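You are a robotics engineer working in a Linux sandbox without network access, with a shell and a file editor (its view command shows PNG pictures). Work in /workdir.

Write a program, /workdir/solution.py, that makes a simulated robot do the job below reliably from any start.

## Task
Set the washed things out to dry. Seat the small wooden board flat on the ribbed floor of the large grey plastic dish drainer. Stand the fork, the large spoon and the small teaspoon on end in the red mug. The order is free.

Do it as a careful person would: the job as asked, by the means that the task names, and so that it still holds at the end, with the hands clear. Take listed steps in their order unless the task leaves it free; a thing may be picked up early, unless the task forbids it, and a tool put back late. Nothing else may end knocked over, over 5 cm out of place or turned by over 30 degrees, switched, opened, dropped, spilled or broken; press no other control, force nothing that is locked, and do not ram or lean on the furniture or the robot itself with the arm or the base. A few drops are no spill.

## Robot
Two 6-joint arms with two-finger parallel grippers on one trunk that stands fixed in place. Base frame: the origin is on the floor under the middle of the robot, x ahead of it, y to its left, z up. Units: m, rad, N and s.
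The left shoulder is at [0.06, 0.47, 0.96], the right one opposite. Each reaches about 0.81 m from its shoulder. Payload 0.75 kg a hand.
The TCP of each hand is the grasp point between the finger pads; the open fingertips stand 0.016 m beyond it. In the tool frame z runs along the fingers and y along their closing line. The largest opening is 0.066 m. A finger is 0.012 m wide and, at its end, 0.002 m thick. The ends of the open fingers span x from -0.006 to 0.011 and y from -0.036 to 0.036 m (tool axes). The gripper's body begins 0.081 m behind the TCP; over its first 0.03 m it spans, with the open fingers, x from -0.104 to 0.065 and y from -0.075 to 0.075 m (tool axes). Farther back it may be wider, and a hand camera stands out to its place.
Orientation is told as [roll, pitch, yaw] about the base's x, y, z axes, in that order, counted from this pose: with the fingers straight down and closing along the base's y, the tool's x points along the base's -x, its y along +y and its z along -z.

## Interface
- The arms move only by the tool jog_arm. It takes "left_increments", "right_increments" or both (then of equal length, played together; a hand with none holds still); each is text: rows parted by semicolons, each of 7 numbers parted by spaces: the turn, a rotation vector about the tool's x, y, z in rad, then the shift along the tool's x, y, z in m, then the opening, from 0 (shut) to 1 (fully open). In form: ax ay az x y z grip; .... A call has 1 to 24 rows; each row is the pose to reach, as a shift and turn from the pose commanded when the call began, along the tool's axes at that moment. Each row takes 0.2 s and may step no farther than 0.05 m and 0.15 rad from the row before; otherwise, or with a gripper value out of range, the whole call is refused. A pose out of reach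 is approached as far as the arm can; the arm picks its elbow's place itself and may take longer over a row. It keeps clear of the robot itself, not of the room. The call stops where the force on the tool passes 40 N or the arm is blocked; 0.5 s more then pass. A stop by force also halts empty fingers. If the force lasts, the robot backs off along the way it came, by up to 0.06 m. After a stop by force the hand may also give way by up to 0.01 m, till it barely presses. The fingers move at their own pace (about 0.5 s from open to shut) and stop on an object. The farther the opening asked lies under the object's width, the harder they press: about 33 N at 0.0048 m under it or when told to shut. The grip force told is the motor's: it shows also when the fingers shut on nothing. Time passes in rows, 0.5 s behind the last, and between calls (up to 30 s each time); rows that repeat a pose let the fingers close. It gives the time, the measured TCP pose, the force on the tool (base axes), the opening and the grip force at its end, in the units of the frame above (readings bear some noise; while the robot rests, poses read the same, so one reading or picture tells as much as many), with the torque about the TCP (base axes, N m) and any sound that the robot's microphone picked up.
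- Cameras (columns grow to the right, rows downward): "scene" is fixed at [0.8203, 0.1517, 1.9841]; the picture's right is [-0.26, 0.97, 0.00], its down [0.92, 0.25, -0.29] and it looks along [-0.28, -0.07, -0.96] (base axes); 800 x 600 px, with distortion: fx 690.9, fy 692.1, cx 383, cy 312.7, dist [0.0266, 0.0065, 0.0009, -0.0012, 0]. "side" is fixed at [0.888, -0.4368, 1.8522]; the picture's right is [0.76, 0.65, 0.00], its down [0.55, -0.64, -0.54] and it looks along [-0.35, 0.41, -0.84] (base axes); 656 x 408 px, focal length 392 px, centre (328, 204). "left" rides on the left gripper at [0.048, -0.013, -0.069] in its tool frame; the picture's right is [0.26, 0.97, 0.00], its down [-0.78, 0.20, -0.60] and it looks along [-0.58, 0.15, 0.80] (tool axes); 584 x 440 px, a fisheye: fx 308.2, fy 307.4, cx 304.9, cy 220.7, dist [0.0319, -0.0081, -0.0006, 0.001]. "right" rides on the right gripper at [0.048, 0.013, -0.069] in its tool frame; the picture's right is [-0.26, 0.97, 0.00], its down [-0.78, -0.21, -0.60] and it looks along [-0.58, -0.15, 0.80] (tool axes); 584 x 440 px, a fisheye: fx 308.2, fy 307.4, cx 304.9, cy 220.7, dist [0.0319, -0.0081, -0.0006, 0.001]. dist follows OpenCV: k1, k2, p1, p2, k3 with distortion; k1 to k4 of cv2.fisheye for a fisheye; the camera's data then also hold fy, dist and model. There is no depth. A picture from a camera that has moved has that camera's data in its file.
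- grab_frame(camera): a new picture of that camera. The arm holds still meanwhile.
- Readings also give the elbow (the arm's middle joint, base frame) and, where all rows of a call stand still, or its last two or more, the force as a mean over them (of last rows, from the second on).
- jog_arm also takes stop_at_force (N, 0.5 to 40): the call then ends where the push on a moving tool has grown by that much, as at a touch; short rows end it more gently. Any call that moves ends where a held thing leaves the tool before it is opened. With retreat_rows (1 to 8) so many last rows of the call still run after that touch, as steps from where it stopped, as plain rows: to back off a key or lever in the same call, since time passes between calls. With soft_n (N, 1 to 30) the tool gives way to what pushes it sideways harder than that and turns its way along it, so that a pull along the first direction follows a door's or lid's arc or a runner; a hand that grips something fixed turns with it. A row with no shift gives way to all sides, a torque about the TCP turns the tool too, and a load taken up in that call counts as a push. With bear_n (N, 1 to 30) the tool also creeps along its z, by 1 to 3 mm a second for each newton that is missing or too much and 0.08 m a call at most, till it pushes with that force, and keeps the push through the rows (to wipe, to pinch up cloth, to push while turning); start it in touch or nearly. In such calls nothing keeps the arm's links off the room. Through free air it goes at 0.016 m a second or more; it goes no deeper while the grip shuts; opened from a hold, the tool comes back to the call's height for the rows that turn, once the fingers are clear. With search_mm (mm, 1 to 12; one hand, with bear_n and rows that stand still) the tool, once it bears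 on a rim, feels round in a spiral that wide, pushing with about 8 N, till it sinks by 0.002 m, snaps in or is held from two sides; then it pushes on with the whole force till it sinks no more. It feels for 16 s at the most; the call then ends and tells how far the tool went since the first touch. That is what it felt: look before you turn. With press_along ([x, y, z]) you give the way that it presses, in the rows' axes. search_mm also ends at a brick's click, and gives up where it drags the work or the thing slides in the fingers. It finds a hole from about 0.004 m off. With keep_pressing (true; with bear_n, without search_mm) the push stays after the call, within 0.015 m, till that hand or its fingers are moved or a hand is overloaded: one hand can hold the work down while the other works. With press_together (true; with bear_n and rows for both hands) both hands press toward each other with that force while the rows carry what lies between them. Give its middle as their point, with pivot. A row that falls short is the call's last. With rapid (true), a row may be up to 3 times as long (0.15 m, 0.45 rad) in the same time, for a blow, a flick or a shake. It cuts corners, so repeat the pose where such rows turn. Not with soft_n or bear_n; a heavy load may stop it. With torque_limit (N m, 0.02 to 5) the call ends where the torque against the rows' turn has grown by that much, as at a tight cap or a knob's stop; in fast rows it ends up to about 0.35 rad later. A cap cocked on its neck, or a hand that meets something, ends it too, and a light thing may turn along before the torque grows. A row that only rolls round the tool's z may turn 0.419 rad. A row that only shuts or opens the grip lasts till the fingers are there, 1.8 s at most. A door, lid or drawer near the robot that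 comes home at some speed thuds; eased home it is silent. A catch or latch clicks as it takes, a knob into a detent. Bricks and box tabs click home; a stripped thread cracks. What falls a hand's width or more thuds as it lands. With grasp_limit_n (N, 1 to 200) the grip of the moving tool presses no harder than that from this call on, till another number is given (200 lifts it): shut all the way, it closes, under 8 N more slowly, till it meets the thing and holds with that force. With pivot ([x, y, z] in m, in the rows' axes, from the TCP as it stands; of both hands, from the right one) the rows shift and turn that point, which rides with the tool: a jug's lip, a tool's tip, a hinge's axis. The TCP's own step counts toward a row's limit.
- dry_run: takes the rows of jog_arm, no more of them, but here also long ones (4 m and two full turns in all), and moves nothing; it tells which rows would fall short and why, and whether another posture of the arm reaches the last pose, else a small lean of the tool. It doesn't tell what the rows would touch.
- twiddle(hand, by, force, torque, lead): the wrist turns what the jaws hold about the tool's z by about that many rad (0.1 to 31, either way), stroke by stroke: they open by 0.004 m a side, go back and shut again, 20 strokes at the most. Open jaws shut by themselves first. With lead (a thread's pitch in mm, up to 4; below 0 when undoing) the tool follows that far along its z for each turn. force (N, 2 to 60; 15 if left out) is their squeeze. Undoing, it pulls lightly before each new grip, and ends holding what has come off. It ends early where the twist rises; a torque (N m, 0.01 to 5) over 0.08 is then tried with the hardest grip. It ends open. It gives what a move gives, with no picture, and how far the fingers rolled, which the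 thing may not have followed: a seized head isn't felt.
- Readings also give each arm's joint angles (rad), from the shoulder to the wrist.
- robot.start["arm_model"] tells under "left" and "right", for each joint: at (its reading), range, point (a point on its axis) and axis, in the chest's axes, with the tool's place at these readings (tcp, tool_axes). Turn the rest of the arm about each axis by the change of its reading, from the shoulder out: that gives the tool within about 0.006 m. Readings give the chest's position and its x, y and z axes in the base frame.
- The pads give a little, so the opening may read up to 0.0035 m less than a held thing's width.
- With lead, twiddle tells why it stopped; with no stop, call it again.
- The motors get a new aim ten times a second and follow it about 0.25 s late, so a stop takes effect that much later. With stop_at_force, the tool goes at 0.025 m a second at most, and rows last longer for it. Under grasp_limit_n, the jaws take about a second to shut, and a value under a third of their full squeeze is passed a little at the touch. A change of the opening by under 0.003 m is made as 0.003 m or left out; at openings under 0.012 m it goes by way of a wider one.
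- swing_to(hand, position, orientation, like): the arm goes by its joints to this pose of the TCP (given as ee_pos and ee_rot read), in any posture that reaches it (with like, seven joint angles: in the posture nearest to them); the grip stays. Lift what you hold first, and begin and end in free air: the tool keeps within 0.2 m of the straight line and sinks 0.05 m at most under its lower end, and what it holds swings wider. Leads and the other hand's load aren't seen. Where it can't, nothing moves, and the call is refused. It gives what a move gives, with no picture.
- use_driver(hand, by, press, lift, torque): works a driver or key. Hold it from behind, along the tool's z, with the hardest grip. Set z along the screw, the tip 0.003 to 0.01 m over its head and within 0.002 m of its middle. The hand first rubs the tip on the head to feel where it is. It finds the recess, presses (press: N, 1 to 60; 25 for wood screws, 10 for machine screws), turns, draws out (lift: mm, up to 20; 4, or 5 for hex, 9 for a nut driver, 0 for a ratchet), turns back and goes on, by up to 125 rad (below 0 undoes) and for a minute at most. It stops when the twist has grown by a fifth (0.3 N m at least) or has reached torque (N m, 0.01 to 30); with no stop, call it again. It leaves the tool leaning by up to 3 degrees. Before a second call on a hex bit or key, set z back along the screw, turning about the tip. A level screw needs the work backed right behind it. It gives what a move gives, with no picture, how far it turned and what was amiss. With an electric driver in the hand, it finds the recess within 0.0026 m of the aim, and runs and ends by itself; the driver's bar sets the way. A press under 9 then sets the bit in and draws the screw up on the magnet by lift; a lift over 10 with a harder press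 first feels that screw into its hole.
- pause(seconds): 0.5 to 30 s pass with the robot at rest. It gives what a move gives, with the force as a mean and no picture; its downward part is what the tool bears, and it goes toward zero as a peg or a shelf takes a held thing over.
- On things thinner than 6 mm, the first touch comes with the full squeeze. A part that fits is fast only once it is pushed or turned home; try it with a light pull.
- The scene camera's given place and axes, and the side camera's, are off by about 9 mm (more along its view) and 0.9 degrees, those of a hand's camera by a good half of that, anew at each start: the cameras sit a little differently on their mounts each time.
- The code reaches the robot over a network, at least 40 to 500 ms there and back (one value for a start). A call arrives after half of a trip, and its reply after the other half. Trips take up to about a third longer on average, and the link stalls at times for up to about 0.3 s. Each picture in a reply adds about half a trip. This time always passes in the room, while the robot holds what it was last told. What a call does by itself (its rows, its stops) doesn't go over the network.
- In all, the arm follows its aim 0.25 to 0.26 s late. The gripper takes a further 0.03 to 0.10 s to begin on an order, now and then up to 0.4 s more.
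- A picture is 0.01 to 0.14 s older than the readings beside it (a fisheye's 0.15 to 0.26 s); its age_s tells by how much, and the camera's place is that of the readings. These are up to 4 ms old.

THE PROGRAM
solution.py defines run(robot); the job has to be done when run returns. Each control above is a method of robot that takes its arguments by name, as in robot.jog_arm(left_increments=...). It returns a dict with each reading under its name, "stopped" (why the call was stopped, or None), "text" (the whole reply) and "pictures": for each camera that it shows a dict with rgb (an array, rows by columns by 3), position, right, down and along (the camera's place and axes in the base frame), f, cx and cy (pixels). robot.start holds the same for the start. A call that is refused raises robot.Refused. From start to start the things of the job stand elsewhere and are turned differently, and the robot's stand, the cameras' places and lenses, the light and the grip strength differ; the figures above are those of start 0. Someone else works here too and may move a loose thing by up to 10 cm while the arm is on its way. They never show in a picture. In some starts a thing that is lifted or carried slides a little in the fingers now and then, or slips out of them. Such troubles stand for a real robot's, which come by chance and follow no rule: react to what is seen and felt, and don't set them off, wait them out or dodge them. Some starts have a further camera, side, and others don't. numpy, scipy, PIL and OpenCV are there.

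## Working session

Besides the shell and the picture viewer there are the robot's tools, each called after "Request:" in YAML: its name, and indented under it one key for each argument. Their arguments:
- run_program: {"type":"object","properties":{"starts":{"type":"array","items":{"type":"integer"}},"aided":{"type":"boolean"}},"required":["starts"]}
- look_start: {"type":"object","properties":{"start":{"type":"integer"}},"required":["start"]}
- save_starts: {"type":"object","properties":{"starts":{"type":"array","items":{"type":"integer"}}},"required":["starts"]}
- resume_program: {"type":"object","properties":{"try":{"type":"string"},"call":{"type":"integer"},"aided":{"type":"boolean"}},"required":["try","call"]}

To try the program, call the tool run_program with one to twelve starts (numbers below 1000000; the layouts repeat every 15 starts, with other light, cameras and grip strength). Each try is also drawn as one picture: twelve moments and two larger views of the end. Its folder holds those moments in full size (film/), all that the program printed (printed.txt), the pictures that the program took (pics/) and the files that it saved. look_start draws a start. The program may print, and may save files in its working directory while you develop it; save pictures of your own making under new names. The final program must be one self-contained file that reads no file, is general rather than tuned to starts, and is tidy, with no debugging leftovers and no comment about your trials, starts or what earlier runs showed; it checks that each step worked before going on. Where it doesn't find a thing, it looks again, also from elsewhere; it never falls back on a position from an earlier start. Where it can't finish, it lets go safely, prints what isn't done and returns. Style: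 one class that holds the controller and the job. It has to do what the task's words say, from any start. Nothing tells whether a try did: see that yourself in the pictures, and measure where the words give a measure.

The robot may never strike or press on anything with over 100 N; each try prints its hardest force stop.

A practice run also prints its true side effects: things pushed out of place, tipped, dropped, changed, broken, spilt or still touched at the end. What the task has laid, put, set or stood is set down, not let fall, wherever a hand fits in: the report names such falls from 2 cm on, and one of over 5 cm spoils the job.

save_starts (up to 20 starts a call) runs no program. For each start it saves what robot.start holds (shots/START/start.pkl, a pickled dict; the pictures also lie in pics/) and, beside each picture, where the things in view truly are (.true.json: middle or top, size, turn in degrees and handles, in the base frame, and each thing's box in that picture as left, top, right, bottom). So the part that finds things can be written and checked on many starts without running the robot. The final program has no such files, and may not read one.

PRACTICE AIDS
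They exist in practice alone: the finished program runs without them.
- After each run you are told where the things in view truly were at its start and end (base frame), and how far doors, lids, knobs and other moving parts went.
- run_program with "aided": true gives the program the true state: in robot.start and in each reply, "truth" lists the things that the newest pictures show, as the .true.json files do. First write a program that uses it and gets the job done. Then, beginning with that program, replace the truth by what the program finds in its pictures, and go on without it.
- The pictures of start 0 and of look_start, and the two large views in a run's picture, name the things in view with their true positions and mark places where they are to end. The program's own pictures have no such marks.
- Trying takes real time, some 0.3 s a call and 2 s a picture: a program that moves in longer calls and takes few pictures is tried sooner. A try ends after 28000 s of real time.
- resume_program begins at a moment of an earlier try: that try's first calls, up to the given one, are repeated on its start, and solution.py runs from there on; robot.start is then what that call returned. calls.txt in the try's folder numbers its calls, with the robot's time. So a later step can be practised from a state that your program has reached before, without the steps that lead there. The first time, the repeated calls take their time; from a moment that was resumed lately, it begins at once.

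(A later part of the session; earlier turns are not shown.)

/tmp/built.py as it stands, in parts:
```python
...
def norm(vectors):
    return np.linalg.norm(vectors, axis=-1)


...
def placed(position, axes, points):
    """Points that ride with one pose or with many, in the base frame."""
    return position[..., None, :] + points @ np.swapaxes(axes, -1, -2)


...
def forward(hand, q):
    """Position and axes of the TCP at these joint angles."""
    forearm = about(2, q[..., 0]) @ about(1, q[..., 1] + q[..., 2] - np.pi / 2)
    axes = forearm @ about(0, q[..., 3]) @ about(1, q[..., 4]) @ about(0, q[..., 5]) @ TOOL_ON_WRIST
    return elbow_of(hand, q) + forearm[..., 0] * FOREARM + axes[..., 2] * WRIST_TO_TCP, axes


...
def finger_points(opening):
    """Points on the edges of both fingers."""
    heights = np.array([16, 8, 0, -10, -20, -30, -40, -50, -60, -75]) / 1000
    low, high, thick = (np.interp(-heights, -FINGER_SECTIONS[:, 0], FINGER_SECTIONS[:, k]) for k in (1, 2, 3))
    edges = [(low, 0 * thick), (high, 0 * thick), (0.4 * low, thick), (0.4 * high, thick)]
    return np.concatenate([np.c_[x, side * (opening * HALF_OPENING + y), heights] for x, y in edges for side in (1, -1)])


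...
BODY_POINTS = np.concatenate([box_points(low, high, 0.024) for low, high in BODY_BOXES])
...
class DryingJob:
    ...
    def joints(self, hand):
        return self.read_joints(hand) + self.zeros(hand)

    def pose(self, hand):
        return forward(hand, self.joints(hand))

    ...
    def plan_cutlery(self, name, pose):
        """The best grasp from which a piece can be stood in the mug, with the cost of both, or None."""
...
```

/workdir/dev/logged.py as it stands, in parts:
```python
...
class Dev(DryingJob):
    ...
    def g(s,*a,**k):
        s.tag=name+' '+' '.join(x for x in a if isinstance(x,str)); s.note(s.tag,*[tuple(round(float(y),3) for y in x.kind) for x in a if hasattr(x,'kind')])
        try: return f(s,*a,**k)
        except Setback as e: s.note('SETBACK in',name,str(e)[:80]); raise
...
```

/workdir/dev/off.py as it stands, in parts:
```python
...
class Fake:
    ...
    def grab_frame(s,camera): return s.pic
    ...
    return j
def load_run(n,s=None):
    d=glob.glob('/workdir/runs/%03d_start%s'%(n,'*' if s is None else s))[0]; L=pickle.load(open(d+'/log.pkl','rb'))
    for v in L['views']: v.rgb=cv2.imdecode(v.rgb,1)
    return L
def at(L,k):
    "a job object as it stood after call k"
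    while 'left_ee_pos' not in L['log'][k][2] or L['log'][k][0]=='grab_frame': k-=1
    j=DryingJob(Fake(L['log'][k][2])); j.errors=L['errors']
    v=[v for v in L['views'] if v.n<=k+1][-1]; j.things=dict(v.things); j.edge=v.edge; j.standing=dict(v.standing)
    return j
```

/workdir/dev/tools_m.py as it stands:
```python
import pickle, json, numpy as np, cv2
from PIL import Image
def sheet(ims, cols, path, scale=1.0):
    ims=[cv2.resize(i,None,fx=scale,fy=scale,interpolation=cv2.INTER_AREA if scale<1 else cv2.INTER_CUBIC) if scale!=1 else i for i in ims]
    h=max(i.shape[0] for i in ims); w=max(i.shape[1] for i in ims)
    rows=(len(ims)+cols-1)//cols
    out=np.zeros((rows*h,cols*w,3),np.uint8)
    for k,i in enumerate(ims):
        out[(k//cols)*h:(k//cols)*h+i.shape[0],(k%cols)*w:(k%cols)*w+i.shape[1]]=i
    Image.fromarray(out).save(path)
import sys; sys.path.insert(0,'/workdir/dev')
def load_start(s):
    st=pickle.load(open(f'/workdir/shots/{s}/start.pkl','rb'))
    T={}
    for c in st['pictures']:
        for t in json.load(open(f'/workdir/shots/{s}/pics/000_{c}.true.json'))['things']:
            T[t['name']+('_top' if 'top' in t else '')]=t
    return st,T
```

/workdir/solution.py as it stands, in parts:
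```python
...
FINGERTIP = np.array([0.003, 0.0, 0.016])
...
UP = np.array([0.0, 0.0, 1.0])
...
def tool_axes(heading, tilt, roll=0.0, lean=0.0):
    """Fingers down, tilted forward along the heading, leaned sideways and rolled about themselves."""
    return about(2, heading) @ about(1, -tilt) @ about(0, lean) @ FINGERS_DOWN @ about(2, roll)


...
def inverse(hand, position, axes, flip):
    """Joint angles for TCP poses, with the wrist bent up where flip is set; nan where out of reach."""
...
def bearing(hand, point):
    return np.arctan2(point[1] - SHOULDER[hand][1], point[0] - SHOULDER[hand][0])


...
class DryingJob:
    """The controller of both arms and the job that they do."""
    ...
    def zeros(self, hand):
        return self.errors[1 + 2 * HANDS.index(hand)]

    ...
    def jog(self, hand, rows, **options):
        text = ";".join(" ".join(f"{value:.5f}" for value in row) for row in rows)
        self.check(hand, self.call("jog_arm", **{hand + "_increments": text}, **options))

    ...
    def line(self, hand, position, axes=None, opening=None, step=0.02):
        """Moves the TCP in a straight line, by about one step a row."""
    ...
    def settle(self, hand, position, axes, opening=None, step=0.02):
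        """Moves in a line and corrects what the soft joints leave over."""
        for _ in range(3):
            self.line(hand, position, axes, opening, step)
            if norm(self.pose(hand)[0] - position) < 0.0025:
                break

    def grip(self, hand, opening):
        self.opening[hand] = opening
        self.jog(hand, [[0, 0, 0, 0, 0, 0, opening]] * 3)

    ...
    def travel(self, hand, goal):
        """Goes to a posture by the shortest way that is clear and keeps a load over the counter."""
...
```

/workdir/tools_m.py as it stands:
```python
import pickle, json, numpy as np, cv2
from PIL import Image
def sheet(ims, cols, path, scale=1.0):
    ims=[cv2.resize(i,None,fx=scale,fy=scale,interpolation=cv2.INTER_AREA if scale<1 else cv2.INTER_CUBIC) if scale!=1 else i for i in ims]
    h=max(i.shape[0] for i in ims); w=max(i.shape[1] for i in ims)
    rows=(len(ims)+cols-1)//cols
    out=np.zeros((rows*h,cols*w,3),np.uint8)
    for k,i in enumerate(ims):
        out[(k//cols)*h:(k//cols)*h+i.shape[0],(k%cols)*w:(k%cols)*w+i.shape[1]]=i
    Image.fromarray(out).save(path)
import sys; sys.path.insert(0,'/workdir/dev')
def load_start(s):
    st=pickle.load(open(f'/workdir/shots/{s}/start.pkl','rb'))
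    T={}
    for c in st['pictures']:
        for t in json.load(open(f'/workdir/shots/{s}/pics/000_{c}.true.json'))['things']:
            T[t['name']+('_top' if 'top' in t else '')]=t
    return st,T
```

Request:
run_program:
  starts: [16,17,18,29]
  aided: true

```text
start 16: the program ran to its end; ended at 292 s after 206 calls; force stops 0; side effects: none; picture: runs/019_start16/film.png
truly, at the start (base frame, m): small board middle [0.538, 0.039, 0.904], turned 160.0 degrees; plastic dish drainer top [0.702, 0.315, 0.92], turned -96.0 degrees; teaspoon middle [0.561, -0.303, 0.904], turned 76.0 degrees; mug top [0.522, -0.192, 0.905], turned -167.0 degrees; fork middle [0.544, -0.424, 0.904], turned -118.0 degrees; dessert spoon middle [0.52, -0.1, 0.904], turned -90.0 degrees; mug middle [0.505, -0.196, 0.946], turned -167.0 degrees; dishwasher power button middle [0.404, -0.225, 0.776], slid to -0.0 (shut 0.0, open 0.003); dishwasher start button middle [0.407, -0.18, 0.753], slid to -0.0 (shut 0.0, open 0.003); plastic dish drainer middle [0.732, 0.312, 0.949], turned -96.0 degrees; dishwasher half load button middle [0.409, -0.142, 0.753], slid to -0.0 (shut 0.0, open 0.003); draining mat middle [0.755, 0.46, 0.906], turned -92.0 degrees; dishwasher cancel button middle [0.412, -0.105, 0.753], slid to -0.0 (shut 0.0, open 0.003); drip towel middle [0.755, 0.46, 0.902], turned -92.0 degrees; wire dish rack middle [0.732, 0.668, 0.948], turned -96.0 degrees
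truly, at the end (base frame, m): small board middle [0.735, 0.314, 0.924], turned 178.0 degrees; plastic dish drainer top [0.702, 0.315, 0.92], turned -96.0 degrees; teaspoon middle [0.561, -0.303, 0.904], turned 76.0 degrees; mug top [0.522, -0.192, 0.905], turned -167.0 degrees; fork middle [0.544, -0.424, 0.904], turned -118.0 degrees; dessert spoon middle [0.52, -0.1, 0.904], turned -90.0 degrees; mixer bottle middle [0.237, -0.786, 1.056], turned -140.0 degrees; sports bottle cap middle [0.08, -0.76, 1.106], turned -170.0 degrees; mixer bottle middle [0.347, -0.838, 1.056], turned -152.0 degrees; sports bottle cap middle [0.546, -0.785, 1.106], turned 150.0 degrees; sports bottle cap middle [0.487, -0.821, 1.106], turned -145.0 degrees; mug middle [0.505, -0.196, 0.946], turned -167.0 degrees; sports bottle middle [0.08, -0.76, 1.001], turned -170.0 degrees; sports bottle middle [0.546, -0.785, 1.001], turned 150.0 degrees; sports bottle middle [0.487, -0.821, 1.001], turned -145.0 degrees; drink bottle middle [0.426, -0.858, 1.011], turned -150.0 degrees
truly, parts that move: dishwasher power button slides from 0 (shut) to 3 (open) mm: -0 at the start, -0 to -0 on the way, -0 at the end; dishwasher start button slides from 0 (shut) to 3 (open) mm: -0 at the start, -0 to -0 on the way, -0 at the end; dishwasher half load button slides from 0 (shut) to 3 (open) mm: -0 at the start, -0 to -0 on the way, -0 at the end; dishwasher cancel button slides from 0 (shut) to 3 (open) mm: -0 at the start, -0 to -0 on the way, -0 at the end; dishwasher programme dial turns from 0 (shut) to 120 (open) degrees: -0 at the start, -0 to -0 on the way, -0 at the end
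Trying anew: swing_to was refused: it found no way there; nothing moved
Trying anew: swing_to was refused: it found no way there; nothing moved
Trying anew: swing_to was refused: it found no way there; nothing moved
Trying anew: swing_to was refused: it found no way there; nothing moved
Trying anew: swing_to was refused: it found no way there; nothing moved
Trying anew: swing_to was refused: it found no way there; nothing moved
Trying anew: swing_to was refused: it found no way there; nothing moved
Trying anew: swing_to was refused: it found no way there; nothing moved
Trying anew: swing_to was refused: it found no way there; nothing moved
Trying anew: swing_to was refused: it found no way there; nothing moved
Trying anew: swing_to was refused: it found no way there; nothing moved
Trying anew: swing_to was refused: it found no way there; nothing moved
Trying anew: swing_to was refused: it found no way there; nothing moved
Trying anew: swing_to was refused: it found no way there; nothing moved
Trying anew: swing_to was refused: it found no way there; nothing moved
Trying anew: swing_to was refused: it found no way there; nothing moved
Trying anew: swing_to was refused: it found no way there; nothing moved
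Trying anew: swing_to was refused: it found no way there; nothing moved
Trying anew: swing_to was refused: it found no way there; nothing moved
Trying anew: swing_to was refused: it found no way there; nothing moved
Trying anew: swing_to was refused: it found no way there; nothing moved
Trying anew: swing_to was refused: it found no way there; nothing moved
Trying anew: swing_to was refused: it found no way there; nothing moved
Trying anew: swing_to was refused: it found no way there; nothing moved
Trying anew: swing_to was refused: it found no way there; nothing moved
Trying anew: swing_to was refused: it found no way there; nothing moved
Trying anew: swing_to was refused: it found no way there; nothing moved
Trying anew: swing_to was refused: it found no way there; nothing moved
Trying anew: swing_to was refused: it found no way there; nothing moved
Trying anew: swing_to was refused: it found no way there; nothing moved
Trying anew: swing_to was refused: it found no way there; nothing moved
Trying anew: swing_to was refused: it found no way there; nothing moved
Trying anew: swing_to was refused: it found no way there; nothing moved

start 17: the program ran to its end; ended at 1002 s after 619 calls; force stops 0; side effects: none; picture: runs/019_start17/film.png
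truly, at the start (base frame, m): small board middle [0.524, 0.042, 0.904], turned -30.0 degrees; plastic dish drainer top [0.702, 0.315, 0.92], turned -96.0 degrees; teaspoon middle [0.613, -0.311, 0.904], turned 110.0 degrees; mug top [0.51, -0.21, 0.905], turned 0.0 degrees; fork middle [0.524, -0.45, 0.904], turned 143.0 degrees; dessert spoon middle [0.639, -0.102, 0.904], turned 101.0 degrees; mug middle [0.527, -0.21, 0.946], turned 0.0 degrees; dishwasher power button middle [0.404, -0.225, 0.776], slid to -0.0 (shut 0.0, open 0.003); dishwasher programme dial middle [0.414, 0.02, 0.772], turned to -0.0 degrees (shut 0.0, open 120.0); dishwasher start button middle [0.407, -0.18, 0.753], slid to -0.0 (shut 0.0, open 0.003); dishwasher half load button middle [0.409, -0.142, 0.753], slid to -0.0 (shut 0.0, open 0.003); dishwasher cancel button middle [0.412, -0.105, 0.753], slid to -0.0 (shut 0.0, open 0.003)
truly, at the end (base frame, m): small board middle [0.613, 0.027, 0.904], turned -26.0 degrees; plastic dish drainer top [0.702, 0.315, 0.92], turned -96.0 degrees; teaspoon middle [0.613, -0.311, 0.904], turned 110.0 degrees; mug top [0.51, -0.21, 0.905], turned 0.0 degrees; fork middle [0.524, -0.45, 0.904], turned 143.0 degrees; dessert spoon middle [0.639, -0.102, 0.904], turned 101.0 degrees; mixer bottle middle [0.237, -0.786, 1.056], turned -140.0 degrees; mug middle [0.527, -0.21, 0.946], turned 0.0 degrees; mixer bottle middle [0.347, -0.838, 1.056], turned -152.0 degrees; sports bottle cap middle [0.547, -0.785, 1.106], turned 150.0 degrees; sports bottle cap middle [0.487, -0.821, 1.106], turned -145.0 degrees; sports bottle middle [0.08, -0.76, 1.001], turned -170.0 degrees; sports bottle middle [0.547, -0.785, 1.001], turned 150.0 degrees;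 sports bottle middle [0.487, -0.821, 1.001], turned -145.0 degrees; drink bottle middle [0.427, -0.858, 1.011], turned -150.0 degrees; dishwasher power button middle [0.404, -0.225, 0.776], slid to -0.0 (shut 0.0, open 0.003)
truly, parts that move: dishwasher power button slides from 0 (shut) to 3 (open) mm: -0 at the start, -0 to -0 on the way, -0 at the end; dishwasher programme dial turns from 0 (shut) to 120 (open) degrees: -0 at the start, -0 to -0 on the way, -0 at the end; dishwasher start button slides from 0 (shut) to 3 (open) mm: -0 at the start, -0 to -0 on the way, -0 at the end; dishwasher half load button slides from 0 (shut) to 3 (open) mm: -0 at the start, -0 to -0 on the way, -0 at the end; dishwasher cancel button slides from 0 (shut) to 3 (open) mm: -0 at the start, -0 to -0 on the way, -0 at the end
Trying anew: the board has moved

start 18: the program ran to its end; ended at 856 s after 572 calls; force stops 0; side effects: none; picture: runs/019_start18/film.png
truly, at the start (base frame, m): small board middle [0.557, 0.042, 0.904], turned 71.0 degrees; plastic dish drainer top [0.702, 0.315, 0.92], turned -96.0 degrees; teaspoon middle [0.618, -0.287, 0.904], turned -94.0 degrees; mug top [0.489, -0.183, 0.905], turned 5.0 degrees; fork middle [0.565, -0.463, 0.904], turned -137.0 degrees; dessert spoon middle [0.538, -0.091, 0.904], turned -82.0 degrees; mug middle [0.506, -0.182, 0.946], turned 5.0 degrees; dishwasher power button middle [0.404, -0.225, 0.776], slid to -0.0 (shut 0.0, open 0.003); dishwasher programme dial middle [0.414, 0.02, 0.772], turned to -0.0 degrees (shut 0.0, open 120.0); dishwasher start button middle [0.407, -0.18, 0.753], slid to -0.0 (shut 0.0, open 0.003); dishwasher half load button middle [0.409, -0.142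, 0.753], slid to -0.0 (shut 0.0, open 0.003); dishwasher cancel button middle [0.412, -0.105, 0.753], slid to -0.0 (shut 0.0, open 0.003)
truly, at the end (base frame, m): small board middle [0.489, 0.05, 0.904], turned 73.0 degrees; plastic dish drainer top [0.702, 0.315, 0.92], turned -96.0 degrees; teaspoon middle [0.618, -0.287, 0.904], turned -94.0 degrees; mug top [0.489, -0.183, 0.905], turned 5.0 degrees; fork middle [0.565, -0.463, 0.904], turned -137.0 degrees; dessert spoon middle [0.538, -0.091, 0.904], turned -82.0 degrees; mixer bottle cap middle [0.237, -0.786, 1.208], turned -140.0 degrees; mixer bottle middle [0.237, -0.786, 1.056], turned -140.0 degrees; sports bottle cap middle [0.546, -0.785, 1.106], turned 150.0 degrees; mixer bottle middle [0.347, -0.838, 1.056], turned -152.0 degrees; sports bottle cap middle [0.08, -0.76, 1.106], turned -170.0 degrees; sports bottle cap middle [0.487, -0.821, 1.106], turned -145.0 degrees; mug middle [0.506, -0.182, 0.946], turned 5.0 degrees; sports bottle middle [0.546, -0.785, 1.001], turned 150.0 degrees; sports bottle middle [0.08, -0.76, 1.001], turned -170.0 degrees; sports bottle middle [0.487, -0.821, 1.001], turned -145.0 degrees
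truly, parts that move: dishwasher power button slides from 0 (shut) to 3 (open) mm: -0 at the start, -0 to -0 on the way, -0 at the end; dishwasher programme dial turns from 0 (shut) to 120 (open) degrees: -0 at the start, -0 to -0 on the way, -0 at the end; dishwasher start button slides from 0 (shut) to 3 (open) mm: -0 at the start, -0 to -0 on the way, -0 at the end; dishwasher half load button slides from 0 (shut) to 3 (open) mm: -0 at the start, -0 to -0 on the way, -0 at the end; dishwasher cancel button slides from 0 (shut) to 3 (open) mm: -0 at the start, -0 to -0 on the way, -0 at the end

start 29: the program ran to its end; ended at 313 s after 231 calls; force stops 0; side effects: none; picture: runs/019_start29/film.png
truly, at the start (base frame, m): small board middle [0.575, 0.103, 0.904], turned -4.0 degrees; plastic dish drainer top [0.752, 0.365, 0.92], turned -96.0 degrees; teaspoon middle [0.585, -0.332, 0.904], turned -141.0 degrees; mug top [0.639, -0.193, 0.905], turned 70.0 degrees; fork middle [0.566, -0.469, 0.904], turned -65.0 degrees; dessert spoon middle [0.576, -0.036, 0.904], turned 88.0 degrees; dishwasher power button middle [0.454, -0.175, 0.776], slid to -0.0 (shut 0.0, open 0.003); mug middle [0.645, -0.177, 0.946], turned 70.0 degrees; dishwasher start button middle [0.457, -0.13, 0.753], slid to -0.0 (shut 0.0, open 0.003); dishwasher half load button middle [0.459, -0.092, 0.753], slid to -0.0 (shut 0.0, open 0.003)
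truly, at the end (base frame, m): small board middle [0.765, 0.369, 0.924], turned -8.0 degrees; plastic dish drainer top [0.75, 0.365, 0.92], turned -96.0 degrees; teaspoon middle [0.656, -0.176, 0.972], turned 105.0 degrees; mug top [0.639, -0.193, 0.905], turned 70.0 degrees; fork middle [0.566, -0.469, 0.904], turned -65.0 degrees; dessert spoon middle [0.576, -0.036, 0.904], turned 88.0 degrees; mixer bottle middle [0.287, -0.736, 1.056], turned -140.0 degrees; sports bottle cap middle [0.13, -0.71, 1.106], turned -170.0 degrees; mixer bottle cap middle [0.397, -0.788, 1.208], turned -152.0 degrees; mixer bottle middle [0.397, -0.788, 1.056], turned -152.0 degrees; sports bottle middle [0.13, -0.71, 1.001], turned -170.0 degrees; sports bottle cap middle [0.537, -0.771, 1.106], turned -145.0 degrees; drink bottle cap middle [0.477, -0.808, 1.127], turned -150.0 degrees; sports bottle cap middle [0.597, -0.735, 1.106], turned 150.0 degrees; sports bottle middle [0.537, -0.771, 1.001], turned -145.0 degrees; drink bottle middle [0.477, -0.808, 1.011], turned -150.0 degrees
truly, parts that move: dishwasher power button slides from 0 (shut) to 3 (open) mm: -0 at the start, -0 to -0 on the way, -0 at the end; dishwasher start button slides from 0 (shut) to 3 (open) mm: -0 at the start, -0 to -0 on the way, -0 at the end; dishwasher half load button slides from 0 (shut) to 3 (open) mm: -0 at the start, -0 to -0 on the way, -0 at the end; dishwasher cancel button slides from 0 (shut) to 3 (open) mm: -0 at the start, -0 to -0 on the way, -0 at the end; dishwasher programme dial turns from 0 (shut) to 120 (open) degrees: -0 at the start, -0 to -0 on the way, -0 at the end
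Trying anew: swing_to was refused: it found no way there; nothing moved
Trying anew: swing_to was refused: it found no way there; nothing moved
Trying anew: swing_to was refused: it found no way there; nothing moved
Trying anew: swing_to was refused: it found no way there; nothing moved
Trying anew: swing_to was refused: it found no way there; nothing moved
Trying anew: swing_to was refused: it found no way there; nothing moved
Trying anew: swing_to was refused: it found no way there; nothing moved
Trying anew: swing_to was refused: it found no way there; nothing moved
Trying anew: swing_to was refused: it found no way there; nothing moved
Trying anew: swing_to was refused: it found no way there; nothing moved
Trying anew: swing_to was refused: it found no way there; nothing moved
Trying anew: swing_to was refused: it found no way there; nothing moved
Trying anew: swing_to was refused: it found no way there; nothing moved
Trying anew: swing_to was refused: it found no way there; nothing moved
Trying anew: swing_to was refused: it found no way there; nothing moved
Trying anew: swing_to was refused: it found no way there; nothing moved
Trying anew: swing_to was refused: it found no way there; nothing moved
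Trying anew: swing_to was refused: it found no way there; nothing moved
Trying anew: swing_to was refused: it found no way there; nothing moved
Trying anew: swing_to was refused: it found no way there; nothing moved
Trying anew: swing_to was refused: it found no way there; nothing moved
Trying anew: swing_to was refused: it found no way there; nothing moved
Trying anew: swing_to was refused: it found no way there; nothing moved
Trying anew: swing_to was refused: it found no way there; nothing moved
Trying anew: swing_to was refused: it found no way there; nothing moved
Trying anew: swing_to was refused: it found no way there; nothing moved
Trying anew: swing_to was refused: it found no way there; nothing moved
Trying anew: swing_to was refused: it found no way there; nothing moved
Trying anew: swing_to was refused: it found no way there; nothing moved
Trying anew: swing_to was refused: it found no way there; nothing moved
Trying anew: swing_to was refused: it found no way there; nothing moved
```

```bash
cd /workdir; for d in runs/019* runs/02[0-2]*; do echo == $d; grep -v "survey\|standing" $d/notes.txt | cut -c1-150; done
```

```text
== runs/019_start16
2 3s calibrate 
36 62s draw board (0.0, 0.0, 0.51, 0.0, 0.034)
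52 88s pinch  (-0.024, 0.0, 1.571, 0.0, 0.026, 0.007)
62 106s lay 
62 106s   laying [0.    0.01  0.8   0.3   0.008 0.005]
65 111s    board entry [0.684, 0.313, 1.067] 46 [1.015, 1.12] dev [  1.913 -12.545  -1.818] low 1.020 [-22.4, 8.1, -11.5]
67 116s    board down [0.717, 0.311, 0.971] 45 [0.92, 1.022] dev [  2.833 -11.913  -0.261] low 0.923 [7.7, -4.1, 6.9]
69 121s    board low [0.735, 0.314, 0.924] 0 [0.92, 0.928]  [-31.5, 9.0, -7.2]
73 126s    board out [0.735, 0.314, 0.924] 0 [0.92, 0.928]  [2.7, -1.3, -6.8]
76 131s take large spoon (1.0, 0.117, 0.6, 0.0, 0.0, 1.0, 0.017)
76 131s SETBACK in take swing_to was refused: it found no way there; nothing moved
79 136s take large spoon (1.0, 0.117, 0.6, 0.0, 0.0, 1.0, 0.017)
79 136s SETBACK in take swing_to was refused: it found no way there; nothing moved
82 141s take large spoon (1.0, 0.117, 0.6, 0.0, 0.0, 1.0, 0.017)
82 141s SETBACK in take swing_to was refused: it found no way there; nothing moved
85 146s take large spoon (1.0, 0.117, 0.6, 0.0, 0.0, 1.0, 0.017)
85 146s SETBACK in take swing_to was refused: it found no way there; nothing moved
88 151s take large spoon (1.0, 0.117, 0.6, 0.0, 0.0, 1.0, 0.017)
88 151s SETBACK in take swing_to was refused: it found no way there; nothing moved
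91 156s take large spoon (1.0, 0.117, 0.6, 0.0, 0.0, 1.0, 0.017)
91 156s SETBACK in take swing_to was refused: it found no way there; nothing moved
94 161s take large spoon (1.0, 0.117, 0.6, 0.0, 0.0, 1.0, 0.017)
94 161s SETBACK in take swing_to was refused: it found no way there; nothing moved
97 166s take large spoon (1.0, 0.117, 0.6, 0.0, 0.0, 1.0, 0.017)
97 166s SETBACK in take swing_to was refused: it found no way there; nothing moved
100 171s take large spoon (1.0, 0.117, 0.6, 0.0, 0.0, 1.0, 0.017)
100 171s SETBACK in take swing_to was refused: it found no way there; nothing moved
103 176s take large spoon (1.0, 0.117, 0.6, 0.0, 0.0, 1.0, 0.017)
103 176s SETBACK in take swing_to was refused: it found no way there; nothing moved
106 180s take large spoon (1.0, 0.117, 0.6, 0.0, 0.0, 1.0, 0.017)
106 180s SETBACK in take swing_to was refused: it found no way there; nothing moved
109 186s take large spoon (1.0, 0.117, 0.6, 0.0, 0.0, 1.0, 0.017)
109 186s SETBACK in take swing_to was refused: it found no way there; nothing moved
112 190s take large spoon (1.0, 0.117, 0.6, 0.0, 0.0, 1.0, 0.017)
112 190s SETBACK in take swing_to was refused: it found no way there; nothing moved
115 195s take large spoon (1.0, 0.117, 0.6, 0.0, 0.0, 1.0, 0.017)
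115 195s SETBACK in take swing_to was refused: it found no way there; nothing moved
118 200s take large spoon (1.0, 0.117, 0.6, 0.0, 0.0, 1.0, 0.017)
118 200s SETBACK in take swing_to was refused: it found no way there; nothing moved
121 205s take large spoon (1.0, 0.117, 0.6, 0.0, 0.0, 1.0, 0.017)
121 205s SETBACK in take swing_to was refused: it found no way there; nothing moved
124 210s take large spoon (1.0, 0.117, 0.6, 0.0, 0.0, 1.0, 0.017)
124 210s SETBACK in take swing_to was refused: it found no way there; nothing moved
127 215s take large spoon (1.0, 0.117, 0.6, 0.0, 0.0, 1.0, 0.017)
127 215s SETBACK in take swing_to was refused: it found no way there; nothing moved
130 220s take large spoon (1.0, 0.117, 0.6, 0.0, 0.0, 1.0, 0.017)
130 220s SETBACK in take swing_to was refused: it found no way there; nothing moved
133 225s take large spoon (1.0, 0.117, 0.6, 0.0, 0.0, 1.0, 0.017)
133 225s SETBACK in take swing_to was refused: it found no way there; nothing moved
136 230s take large spoon (1.0, 0.117, 0.6, 0.0, 0.0, 1.0, 0.017)
136 230s SETBACK in take swing_to was refused: it found no way there; nothing moved
139 235s take large spoon (1.0, 0.117, 0.6, 0.0, 0.0, 1.0, 0.017)
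139 235s SETBACK in take swing_to was refused: it found no way there; nothing moved
142 240s take large spoon (1.0, 0.117, 0.6, 0.0, 0.0, 1.0, 0.017)
142 240s SETBACK in take swing_to was refused: it found no way there; nothing moved
145 245s take large spoon (1.0, 0.117, 0.6, 0.0, 0.0, 1.0, 0.017)
145 245s SETBACK in take swing_to was refused: it found no way there; nothing moved
148 250s take large spoon (1.0, 0.117, 0.6, 0.0, 0.0, 1.0, 0.017)
148 250s SETBACK in take swing_to was refused: it found no way there; nothing moved
151 255s take large spoon (1.0, 0.117, 0.6, 0.0, 0.0, 1.0, 0.017)
151 255s SETBACK in take swing_to was refused: it found no way there; nothing moved
154 260s take large spoon (1.0, 0.117, 0.6, 0.0, 0.0, 1.0, 0.017)
154 260s SETBACK in take swing_to was refused: it found no way there; nothing moved
157 265s take large spoon (1.0, 0.117, 0.6, 0.0, 0.0, 1.0, 0.017)
157 265s SETBACK in take swing_to was refused: it found no way there; nothing moved
160 270s take large spoon (1.0, 0.117, 0.6, 0.0, 0.0, 1.0, 0.017)
160 270s SETBACK in take swing_to was refused: it found no way there; nothing moved
163 274s take large spoon (1.0, 0.117, 0.6, 0.0, 0.0, 1.0, 0.017)
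163 274s SETBACK in take swing_to was refused: it found no way there; nothing moved
166 280s take large spoon (1.0, 0.117, 0.6, 0.0, 0.0, 1.0, 0.017)
166 280s SETBACK in take swing_to was refused: it found no way there; nothing moved
169 284s take large spoon (1.0, 0.117, 0.6, 0.0, 0.0, 1.0, 0.017)
169 284s SETBACK in take swing_to was refused: it found no way there; nothing moved
172 289s take large spoon (1.0, 0.117, 0.6, 0.0, 0.0, 1.0, 0.017)
172 289s SETBACK in take swing_to was refused: it found no way there; nothing moved
173 292s END cpu 23 [ 0.542  0.656 -1.058 -0.406 -0.077  2.628] [-0.195  0.605 -0.988  2.155  2.429 -0.054]
== runs/019_start17
2 4s calibrate 
36 59s draw board (0.0, 0.0, 0.425, 0.0, 0.038)
41 66s SETBACK in draw the board has moved
46 72s draw board (0.0, 0.0, 0.765, 0.0, 0.023)
62 98s draw board (0.0, 0.0, 0.765, 0.0, 0.023)
80 126s draw board (0.0, 0.0, 0.765, 0.0, 0.023)
95 152s draw board (0.0, 0.0, 0.765, 0.0, 0.023)
113 180s draw board (0.0, 0.0, 0.765, 0.0, 0.023)
128 205s draw board (0.0, 0.0, 0.765, 0.0, 0.023)
144 232s draw board (0.0, 0.0, 0.765, 0.0, 0.024)
160 258s draw board (0.0, 0.0, 0.765, 0.0, 0.024)
176 284s draw board (0.0, 0.0, 0.765, 0.0, 0.024)
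193 312s draw board (0.0, 0.0, 0.765, 0.0, 0.024)
209 338s draw board (0.0, 0.0, 0.765, 0.0, 0.024)
225 364s draw board (0.0, 0.0, 0.765, 0.0, 0.024)
241 390s draw board (0.0, 0.0, 0.765, 0.0, 0.024)
256 415s draw board (0.0, 0.0, 0.765, 0.0, 0.024)
273 442s draw board (0.0, 0.0, 0.765, 0.0, 0.024)
289 468s draw board (0.0, 0.0, 0.765, 0.0, 0.024)
305 495s draw board (0.0, 0.0, 0.765, 0.0, 0.024)
320 520s draw board (0.0, 0.0, 0.765, 0.0, 0.024)
336 546s draw board (0.0, 0.0, 0.765, 0.0, 0.024)
352 572s draw board (0.0, 0.0, 0.765, 0.0, 0.025)
369 600s draw board (0.0, 0.0, 0.765, 0.0, 0.025)
385 625s draw board (0.0, 0.0, 0.765, 0.0, 0.025)
401 651s draw board (0.0, 0.0, 0.765, 0.0, 0.025)
419 679s draw board (0.0, 0.0, 0.765, 0.0, 0.025)
437 708s draw board (0.0, 0.0, 0.765, 0.0, 0.025)
454 734s draw board (0.0, 0.0, 0.765, 0.0, 0.025)
472 762s draw board (0.0, 0.0, 0.765, 0.0, 0.025)
490 790s draw board (0.0, 0.0, 0.765, 0.0, 0.025)
506 816s draw board (0.0, 0.0, 0.765, 0.0, 0.025)
522 842s draw board (0.0, 0.0, 0.85, 0.0, 0.021)
538 869s draw board (0.0, 0.0, 0.85, 0.0, 0.021)
556 898s draw board (0.0, 0.0, 0.85, 0.0, 0.021)
571 923s draw board (0.0, 0.0, 0.85, 0.0, 0.021)
588 951s draw board (0.0, 0.0, 0.85, 0.0, 0.021)
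605 978s draw board (0.0, 0.0, 0.85, 0.0, 0.021)
619 1002s END cpu 56 [-0.168  0.771 -1.085 -2.188  2.126  2.886] [ 0.459  0.177 -0.426 -2.57  -0.3    2.455]
== runs/019_start18
2 4s calibrate 
37 58s draw board (0.0, 0.0, 0.595, 0.0, 0.023)
52 81s draw board (0.0, 0.0, 0.34, 0.0, 0.038)
66 102s draw board (0.0, 0.0, 0.34, 0.0, 0.038)
80 123s draw board (0.0, 0.0, 0.34, 0.0, 0.038)
96 147s draw board (0.0, 0.0, 0.34, 0.0, 0.038)
110 168s draw board (0.0, 0.0, 0.34, 0.0, 0.038)
125 191s draw board (0.0, 0.0, 0.34, 0.0, 0.038)
139 212s draw board (0.0, 0.0, 0.34, 0.0, 0.038)
153 233s draw board (0.0, 0.0, 0.34, 0.0, 0.038)
169 257s draw board (0.0, 0.0, 0.34, 0.0, 0.038)
186 281s draw board (0.0, 0.0, 0.34, 0.0, 0.038)
201 303s draw board (0.0, 0.0, 0.34, 0.0, 0.038)
217 327s draw board (0.0, 0.0, 0.34, 0.0, 0.038)
231 348s draw board (0.0, 0.0, 0.34, 0.0, 0.038)
245 369s draw board (0.0, 0.0, 0.34, 0.0, 0.038)
259 390s draw board (0.0, 0.0, 0.34, 0.0, 0.038)
273 411s draw board (0.0, 0.0, 0.34, 0.0, 0.038)
287 433s draw board (0.0, 0.0, 0.34, 0.0, 0.038)
303 457s draw board (0.0, 0.0, 0.34, 0.0, 0.038)
317 478s draw board (0.0, 0.0, 0.34, 0.0, 0.038)
332 500s draw board (0.0, 0.0, 0.34, 0.0, 0.038)
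346 522s draw board (0.0, 0.0, 0.34, 0.0, 0.038)
361 544s draw board (0.0, 0.0, 0.34, 0.0, 0.038)
377 567s draw board (0.0, 0.0, 0.34, 0.0, 0.038)
392 590s draw board (0.0, 0.0, 0.34, 0.0, 0.038)
408 613s draw board (0.0, 0.0, 0.34, 0.0, 0.038)
424 636s draw board (0.0, 0.0, 0.34, 0.0, 0.038)
440 660s draw board (0.0, 0.0, 0.34, 0.0, 0.038)
456 683s draw board (0.0, 0.0, 0.34, 0.0, 0.038)
470 704s draw board (0.0, 0.0, 0.34, 0.0, 0.038)
486 727s draw board (0.0, 0.0, 0.34, 0.0, 0.038)
502 750s draw board (0.0, 0.0, 0.34, 0.0, 0.038)
516 771s draw board (0.0, 0.0, 0.34, 0.0, 0.038)
532 794s draw board (0.0, 0.0, 0.34, 0.0, 0.038)
546 815s draw board (0.0, 0.0, 0.34, 0.0, 0.038)
560 836s draw board (0.0, 0.0, 0.34, 0.0, 0.038)
572 856s END cpu 51 [-1.697 -0.222 -0.131  4.03   1.775  0.29 ] [ 0.924  0.453 -0.567 -2.009  1.306  2.803]
== runs/019_start29
2 3s calibrate 
37 57s draw board (0.0, 0.0, 0.425, 0.0, 0.03)
53 80s pinch  (0.0, 0.0, 1.571, 0.0, 0.025, 0.006)
64 96s lay 
64 96s   laying [0.    0.02  0.68  0.15  0.028 0.003]
67 102s    board entry [0.736, 0.367, 1.067] 39 [1.021, 1.113] dev [-6.136 10.121 -2.13 ] low 1.027 [0.4, -0.2, 5.4]
70 107s    board down [0.765, 0.365, 0.965] 38 [0.92, 1.01] dev [-6.525  9.963 -1.84 ] low 0.925 [1.1, 0.1, 4.5]
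72 111s    board low [0.769, 0.367, 0.943] 16 [0.92, 0.965]  [-23.3, 2.4, -3.9]
76 116s    board out [0.765, 0.369, 0.924] 0 [0.92, 0.928]  [0.8, 1.1, -8.0]
79 120s take teaspoon (1.0, 0.117, 0.4, 0.0, 0.0, 1.0, 0.014)
86 132s stand 
86 132s   insertion [-0.2    0.12   0.015  1.     0.028  0.609]
92 139s    teaspoon hover [0.654, -0.177, 1.07] 83 [1.002, 1.138] dev [-0.833 11.909 13.769] low 1.010 [2.6, 2.0, 4.0]
99 149s    teaspoon lowered [0.657, -0.177, 0.973] 82 [0.905, 1.04] dev [-2.693 11.064 15.538] low 0.911 [1.8, 1.5, 7.5]
104 153s    teaspoon left [0.656, -0.176, 0.972] 82 [0.905, 1.04]  [16.1, 9.6, -1.1]
109 163s take large spoon (0.0, 0.117, 0.7, 0.0, 0.0, 1.0, 0.03)
109 163s SETBACK in take swing_to was refused: it found no way there; nothing moved
112 168s take large spoon (0.0, 0.117, 0.7, 0.0, 0.0, 1.0, 0.03)
112 168s SETBACK in take swing_to was refused: it found no way there; nothing moved
115 173s take large spoon (0.0, 0.117, 0.7, 0.0, 0.0, 1.0, 0.03)
115 173s SETBACK in take swing_to was refused: it found no way there; nothing moved
118 178s take large spoon (0.0, 0.117, 0.7, 0.0, 0.0, 1.0, 0.03)
118 178s SETBACK in take swing_to was refused: it found no way there; nothing moved
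121 183s take large spoon (0.0, 0.117, 0.7, 0.0, 0.0, 1.0, 0.03)
121 183s SETBACK in take swing_to was refused: it found no way there; nothing moved
124 188s take large spoon (0.0, 0.117, 0.7, 0.0, 0.0, 1.0, 0.03)
124 188s SETBACK in take swing_to was refused: it found no way there; nothing moved
127 193s take large spoon (0.0, 0.117, 0.7, 0.0, 0.0, 1.0, 0.03)
127 193s SETBACK in take swing_to was refused: it found no way there; nothing moved
130 198s take large spoon (0.0, 0.117, 0.7, 0.0, 0.0, 1.0, 0.03)
130 198s SETBACK in take swing_to was refused: it found no way there; nothing moved
133 202s take large spoon (0.0, 0.117, 0.7, 0.0, 0.0, 1.0, 0.03)
133 202s SETBACK in take swing_to was refused: it found no way there; nothing moved
136 207s take large spoon (0.0, 0.117, 0.7, 0.0, 0.0, 1.0, 0.03)
136 207s SETBACK in take swing_to was refused: it found no way there; nothing moved
139 212s take large spoon (0.0, 0.117, 0.7, 0.0, 0.0, 1.0, 0.03)
139 212s SETBACK in take swing_to was refused: it found no way there; nothing moved
142 217s take large spoon (0.0, 0.117, 0.7, 0.0, 0.0, 1.0, 0.03)
142 217s SETBACK in take swing_to was refused: it found no way there; nothing moved
145 222s take large spoon (0.0, 0.117, 0.7, 0.0, 0.0, 1.0, 0.03)
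145 222s SETBACK in take swing_to was refused: it found no way there; nothing moved
148 227s take large spoon (0.0, 0.117, 0.7, 0.0, 0.0, 1.0, 0.03)
148 227s SETBACK in take swing_to was refused: it found no way there; nothing moved
151 232s take large spoon (0.0, 0.117, 0.7, 0.0, 0.0, 1.0, 0.03)
151 232s SETBACK in take swing_to was refused: it found no way there; nothing moved
154 237s take large spoon (0.0, 0.117, 0.7, 0.0, 0.0, 1.0, 0.03)
154 237s SETBACK in take swing_to was refused: it found no way there; nothing moved
157 242s take large spoon (0.0, 0.117, 0.7, 0.0, 0.0, 1.0, 0.03)
157 242s SETBACK in take swing_to was refused: it found no way there; nothing moved
160 247s take large spoon (0.0, 0.117, 0.7, 0.0, 0.0, 1.0, 0.03)
160 247s SETBACK in take swing_to was refused: it found no way there; nothing moved
163 252s take large spoon (0.0, 0.117, 0.7, 0.0, 0.0, 1.0, 0.03)
163 252s SETBACK in take swing_to was refused: it found no way there; nothing moved
166 257s take large spoon (0.0, 0.117, 0.7, 0.0, 0.0, 1.0, 0.03)
166 257s SETBACK in take swing_to was refused: it found no way there; nothing moved
169 262s take large spoon (0.0, 0.117, 0.7, 0.0, 0.0, 1.0, 0.03)
169 262s SETBACK in take swing_to was refused: it found no way there; nothing moved
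172 267s take large spoon (0.0, 0.117, 0.7, 0.0, 0.0, 1.0, 0.03)
172 267s SETBACK in take swing_to was refused: it found no way there; nothing moved
175 272s take large spoon (0.0, 0.117, 0.7, 0.0, 0.0, 1.0, 0.03)
175 272s SETBACK in take swing_to was refused: it found no way there; nothing moved
178 276s take large spoon (0.0, 0.117, 0.7, 0.0, 0.0, 1.0, 0.03)
178 276s SETBACK in take swing_to was refused: it found no way there; nothing moved
181 281s take large spoon (0.0, 0.117, 0.7, 0.0, 0.0, 1.0, 0.03)
181 281s SETBACK in take swing_to was refused: it found no way there; nothing moved
184 286s take large spoon (0.0, 0.117, 0.7, 0.0, 0.0, 1.0, 0.03)
184 286s SETBACK in take swing_to was refused: it found no way there; nothing moved
187 291s take large spoon (0.0, 0.117, 0.7, 0.0, 0.0, 1.0, 0.03)
187 291s SETBACK in take swing_to was refused: it found no way there; nothing moved
190 296s take large spoon (0.0, 0.117, 0.7, 0.0, 0.0, 1.0, 0.03)
190 296s SETBACK in take swing_to was refused: it found no way there; nothing moved
193 301s take large spoon (0.0, 0.117, 0.7, 0.0, 0.0, 1.0, 0.03)
193 301s SETBACK in take swing_to was refused: it found no way there; nothing moved
196 306s take large spoon (0.0, 0.117, 0.7, 0.0, 0.0, 1.0, 0.03)
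196 306s SETBACK in take swing_to was refused: it found no way there; nothing moved
199 311s take large spoon (0.0, 0.117, 0.7, 0.0, 0.0, 1.0, 0.03)
199 311s SETBACK in take swing_to was refused: it found no way there; nothing moved
200 313s END cpu 32 [-2.593 -0.116 -0.287  3.425  2.433 -0.522] [-0.919  0.563 -0.799  0.119 -2.182 -3.446]
== runs/02[0-2]*grep: runs/02[0-2]*/notes.txt: No such file or directory
```

```bash
cd /workdir
cat > nn.sh <<'E'
#!/bin/bash
for d in /workdir/runs/$1*; do echo "== $(basename $d)"; grep -v "survey\|calibrate" $d/notes.txt | cut -c1-${2:-140} | awk '{k=$0; sub(/^[0-9]+ [0-9]+s /,"",k); if (c[k]++<2) print}' | head -${3:-45}; done
E
chmod +x nn.sh
python - <<'E'
s=open('dev/off.py').read()
s=s.replace("def load_run(n):\n    d=glob.glob('/workdir/runs/%03d_*'%n)[0];","def load_run(n,s=None):\n    d=glob.glob('/workdir/runs/%03d_start%s'%(n,'*' if s is None else s))[0];")
open('dev/off.py','w').write(s)
E
cat > t_.py <<'E'
import tools_m
from off import *
for s,a,b in ((17,50,60),(18,55,64),(18,40,50),(16,40,50)):
    L=load_run(19,s); print('start',s,L['errors'][3]*57.3)
    for k in range(a,b):
        c,A,r,t=L['log'][k]
        if c=='grab_frame':
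            print(k,[ (x['centre'],x['yaw']) for x in r['truth'] if x['name']=='small board']); continue
        j=at(L,k); p,ax=j.pose('left'); tip=placed(p,ax,finger_points(0)); tip=tip[np.argmin(tip[:,2])]
        rows=A.get('left_increments','').split(';')
        print(k,c,'bear' if 'bear_n' in A else '',len(rows),'%.1f'%r['t'],'tip',np.round(tip*1000,1),'pitch %.2f'%np.arccos(-ax[2,2]),r['left_contact_force'],r['left_width'],'elbow %.2f'%j.joints('left')[2], norm(np.array(rows[-1].split(),float)[3:6]) if 'bear_n' in A else '')
E
python t_.py
```

```text
start 17 [ 0.459  0.177 -0.426 -2.57  -0.3    2.455]
50 jog_arm  5 78.5 tip [608.5  35.5 916.8] pitch 0.76 [-23.3, 17.8, -2.2] 0.0332 elbow 0.87 
51 jog_arm  2 79.6 tip [612.1  34.1 920.5] pitch 0.77 [-25.5, 20.1, -3.9] 0.0332 elbow 0.84 
52 [([0.607, 0.031, 0.904], -26.0)]
53 jog_arm  5 81.5 tip [611.5  34.4 912. ] pitch 0.77 [8.3, -5.8, 5.6] 0.0 elbow 0.87 
54 jog_arm bear 23 86.7 tip [547.6  30.1 905.5] pitch 0.81 [14.3, -13.1, 13.3] 0.0 elbow 1.28 0.0699981471183345
55 swing_to  1 87.6 tip [548.1  30.6 905.6] pitch 0.81 [0.6, 0.2, 0.6] 0.0 elbow 1.28 
56 jog_arm  4 89.1 tip [547.2  29.7 919.2] pitch 0.79 [-1.7, 2.3, -8.1] 0.0 elbow 1.25 
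57 jog_arm  6 91.0 tip [520.5  51.4 948.8] pitch 0.75 [9.1, -8.5, -3.8] 0.0 elbow 1.36 
58 jog_arm  3 93.3 tip [520.3  52.6 947.6] pitch 0.75 [0.3, -0.6, 0.6] 0.0259 elbow 1.36 
59 swing_to  1 94.3 tip [ 518.3   54.8 1018.7] pitch 0.86 [3.0, -2.4, -6.4] 0.0259 elbow 1.36 
start 18 [ 0.924  0.453 -0.567 -2.009  1.306  2.803]
55 [([0.501, 0.047, 0.904], 73.0)]
56 jog_arm  5 86.5 tip [502.6  51.5 919.1] pitch 0.34 [-0.2, -0.1, 5.1] 0.0331 elbow 0.86 
57 [([0.501, 0.047, 0.904], 73.0)]
58 jog_arm  4 88.0 tip [504.1  52.2 911. ] pitch 0.34 [2.4, -2.5, 5.1] 0.0 elbow 0.89 
59 jog_arm bear 23 93.2 tip [492.4  56.2 905. ] pitch 0.37 [20.5, -13.2, 12.9] 0.0 elbow 1.05 0.02430125305411225
60 swing_to  1 94.1 tip [492.1  56.4 904.9] pitch 0.37 [-10.0, 9.8, -3.2] 0.0 elbow 1.05 
61 jog_arm  4 95.5 tip [491.4  56.6 918.7] pitch 0.36 [5.4, -6.1, -5.3] 0.0 elbow 1.01 
62 jog_arm  6 97.5 tip [471.9  60.4 959.3] pitch 0.34 [7.4, -7.0, -3.5] 0.0 elbow 1.00 
63 jog_arm  3 98.9 tip [470.6  60.6 960.1] pitch 0.34 [4.0, -4.8, -6.4] 0.026 elbow 1.00 
start 18 [ 0.924  0.453 -0.567 -2.009  1.306  2.803]
40 [([0.557, 0.042, 0.904], 71.0)]
41 jog_arm  5 64.0 tip [560.8  45.3 920.4] pitch 0.60 [-18.2, 15.0, -3.2] 0.033 elbow 0.96 
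42 [([0.557, 0.042, 0.904], 71.0)]
43 jog_arm  5 65.7 tip [560.8  45.7 910.8] pitch 0.60 [1.9, -1.2, 5.9] 0.0 elbow 0.98 
44 jog_arm bear 23 70.9 tip [505.4  49.7 904.5] pitch 0.63 [17.3, -11.4, 12.3] 0.0 elbow 1.34 0.07000106142052419
45 swing_to  1 71.8 tip [505.2  49.5 904.4] pitch 0.63 [-4.9, 5.7, -2.2] 0.0 elbow 1.34 
46 jog_arm  4 73.2 tip [505.4  50.5 919.2] pitch 0.62 [4.3, -2.8, -7.4] 0.0 elbow 1.31 
47 jog_arm  6 75.1 tip [473.3  60.1 952.9] pitch 0.59 [14.6, -14.0, -2.0] 0.0 elbow 1.37 
48 jog_arm  3 76.5 tip [472.9  59.7 952.8] pitch 0.59 [13.3, -14.9, -1.8] 0.026 elbow 1.37 
49 swing_to  1 77.5 tip [ 470.4   62.2 1019.3] pitch 0.70 [5.1, -6.2, -3.8] 0.026 elbow 1.37 
start 16 [-0.195  0.605 -0.988  2.155  2.429 -0.054]
40 jog_arm  5 68.9 tip [539.8  42.6 918.1] pitch 0.51 [-18.4, 15.7, -1.7] 0.0325 elbow 0.91 
41 [([0.538, 0.039, 0.904], 160.0)]
42 jog_arm  4 70.9 tip [541.  42. 913.] pitch 0.51 [4.9, -4.5, 6.9] 0.0 elbow 0.92 
43 jog_arm  2 72.0 tip [541.6  44.  907. ] pitch 0.51 [17.7, -16.5, 7.6] 0.0 elbow 0.94 
44 jog_arm  3 73.4 tip [539.7  44.8 907.5] pitch 0.50 [-12.3, 10.9, -7.4] 0.0 elbow 0.93 
45 jog_arm bear 23 78.7 tip [495.4  45.7 906.3] pitch 0.57 [20.1, -13.5, 12.2] 0.0 elbow 1.29 0.06129873163451263
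46 swing_to  1 79.8 tip [495.2  45.5 907.4] pitch 0.57 [-5.8, 5.2, -1.7] 0.0 elbow 1.29 
47 jog_arm  4 81.3 tip [494.6  47.1 919. ] pitch 0.56 [-2.0, 2.8, -10.3] 0.0 elbow 1.26 
48 jog_arm  6 83.3 tip [467.   54.9 956.7] pitch 0.51 [4.4, -3.9, -5.9] 0.0 elbow 1.26 
49 jog_arm  3 84.8 tip [465.6  53.7 958.3] pitch 0.51 [11.5, -11.8, 0.0] 0.026 elbow 1.26 
```

```bash
cd /workdir; cat > t_.py <<'E'
import tools_m
from off import *
for s,k,n in ((16,76,'large spoon'),(29,109,'large spoon'),(29,79,'teaspoon')):
    L=load_run(19,s); j=at(L,k); g=j.plan_cutlery(n,j.things[n])
    def pts(h,q): p,a=forward(h,q); return placed(p,a,np.r_[finger_points(1),BODY_POINTS])
    A=pts('left',j.joints('left'))
    d=[norm(A[:,None]-pts('right',q)[None]).min() for q in np.linspace(j.joints('right'),g.hover,8)]
    print(s,n,j.pose('left')[0],g.hover,np.array(d))
for s in range(15):
    st,T=load_start(s); p=st['pictures']['scene']; print(s,np.array(p['position']),round(p['f']),p['rgb'].shape,'side' in st['pictures'],end=' | ')
for s in (16,17,18,29):
    v=load_run(19,s)['views'][0]; print(s,v.position,v.focal)
E
python t_.py
```

```text
16 large spoon [ 0.412 -0.032  1.094] [ 0.896  0.443  1.37   2.59  -1.    -2.02 ] [0.332 0.244 0.164 0.117 0.088 0.08  0.04  0.01 ]
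29 large spoon [ 0.503 -0.037  1.063] [ 0.925  0.771  0.848  2.526 -1.153 -2.033] [0.355 0.258 0.149 0.108 0.066 0.03  0.006 0.003]
29 teaspoon [ 0.504 -0.037  1.064] [ 0.523  0.528  1.155  2.741 -1.407 -1.673] [0.359 0.278 0.207 0.21  0.212 0.215 0.17  0.114]
0 [0.82  0.152 1.984] 691 (600, 800, 3) True | 1 [0.171 0.749 1.803] 557 (600, 800, 3) True | 2 [0.393 0.107 2.022] 710 (600, 800, 3) True | 3 [ 0.766 -0.332  2.023] 479 (600, 800, 3) True | 4 [ 0.802 -0.223  2.036] 532 (600, 800, 3) True | 5 [ 0.915 -0.069  2.013] 680 (600, 800, 3) True | 6 [0.454 0.342 1.985] 626 (600, 800, 3) True | 7 [0.718 0.321 2.004] 675 (600, 800, 3) True | 8 [0.896 0.042 1.967] 720 (600, 800, 3) True | 9 [ 0.746 -0.209  2.047] 558 (600, 800, 3) True | 10 [ 0.794 -0.115  2.042] 737 (600, 800, 3) True | 11 [0.848 0.062 2.046] 644 (600, 800, 3) True | 12 [0.258 0.668 1.908] 747 (600, 800, 3) True | 13 [0.214 0.053 2.005] 740 (600, 800, 3) True | 14 [0.888 0.028 2.021] 684 (600, 800, 3) True | 16 [0.34  0.203 1.997] [828.2 829.6]
17 [ 0.455 -0.003  2.062] [709.3 710.5]
18 [ 0.764 -0.122  2.022] [666.8 667.9]
29 [0.388 0.823 1.845] [697.4 698.7]
```

```bash
cd /workdir; cat src/[a-z]_*.py > solution.py; cat >> solution.py <<'E'

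np.set_printoptions(precision=3,suppress=True,linewidth=220,legacy='1.25')
def run(robot):
    j=DryingJob(robot); j.errors[3]=np.array([0.924,0.453,-0.567,-2.009,1.306,2.803])/57.3; j.edge=.4527
    def board(): 
        t=[x for x in robot.grab_frame(camera='scene')['truth'] if x['name']=='small board'][0]; return np.r_[t['centre'][:2],np.radians(t['yaw'])]
    h='left'; j.grip(h,0); sg=1
    for roll in (0,np.pi/2,-np.pi/2,2.6):
        for tilt in (.5,.62,.72,.85):
            b=board(); j.things={'board':b}; spot=np.r_[b[:2]+[.01,0],.908]; sg=1 if b[1]<.04 else -1
            axes=tool_axes(bearing(h,spot),tilt,roll); p=spot-axes@FINGERTIP; p[2]=spot[2]-(axes[2]@finger_points(0).T).min()
            try:
                j.travel(h,inverse(h,p+0.025*UP,axes,False)); j.settle(h,p+.003*UP,axes,0,step=.006); a=j.pose(h)[0]
                ax=forward(h,j.command[h])[1]; j.command[h]=None; sh=np.array([0,.035*sg,0])
                j.jog(h,[[0,0,0,*(s*sh@ax),0] for s in np.r_[np.zeros(8),np.linspace(0,1,9)[1:],1]],bear_n=8,press_along=(-UP@ax).tolist())
                c=j.pose(h)[0]; j.line(h,c+.025*UP,step=.01)
                print('%.1f %.2f'%(roll,tilt),((c-a)*1000).round(),((board()-b)*[1000,1000,57]).round())
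            except Setback as e: print(roll,tilt,e)
E
```

```text
(no output)
```

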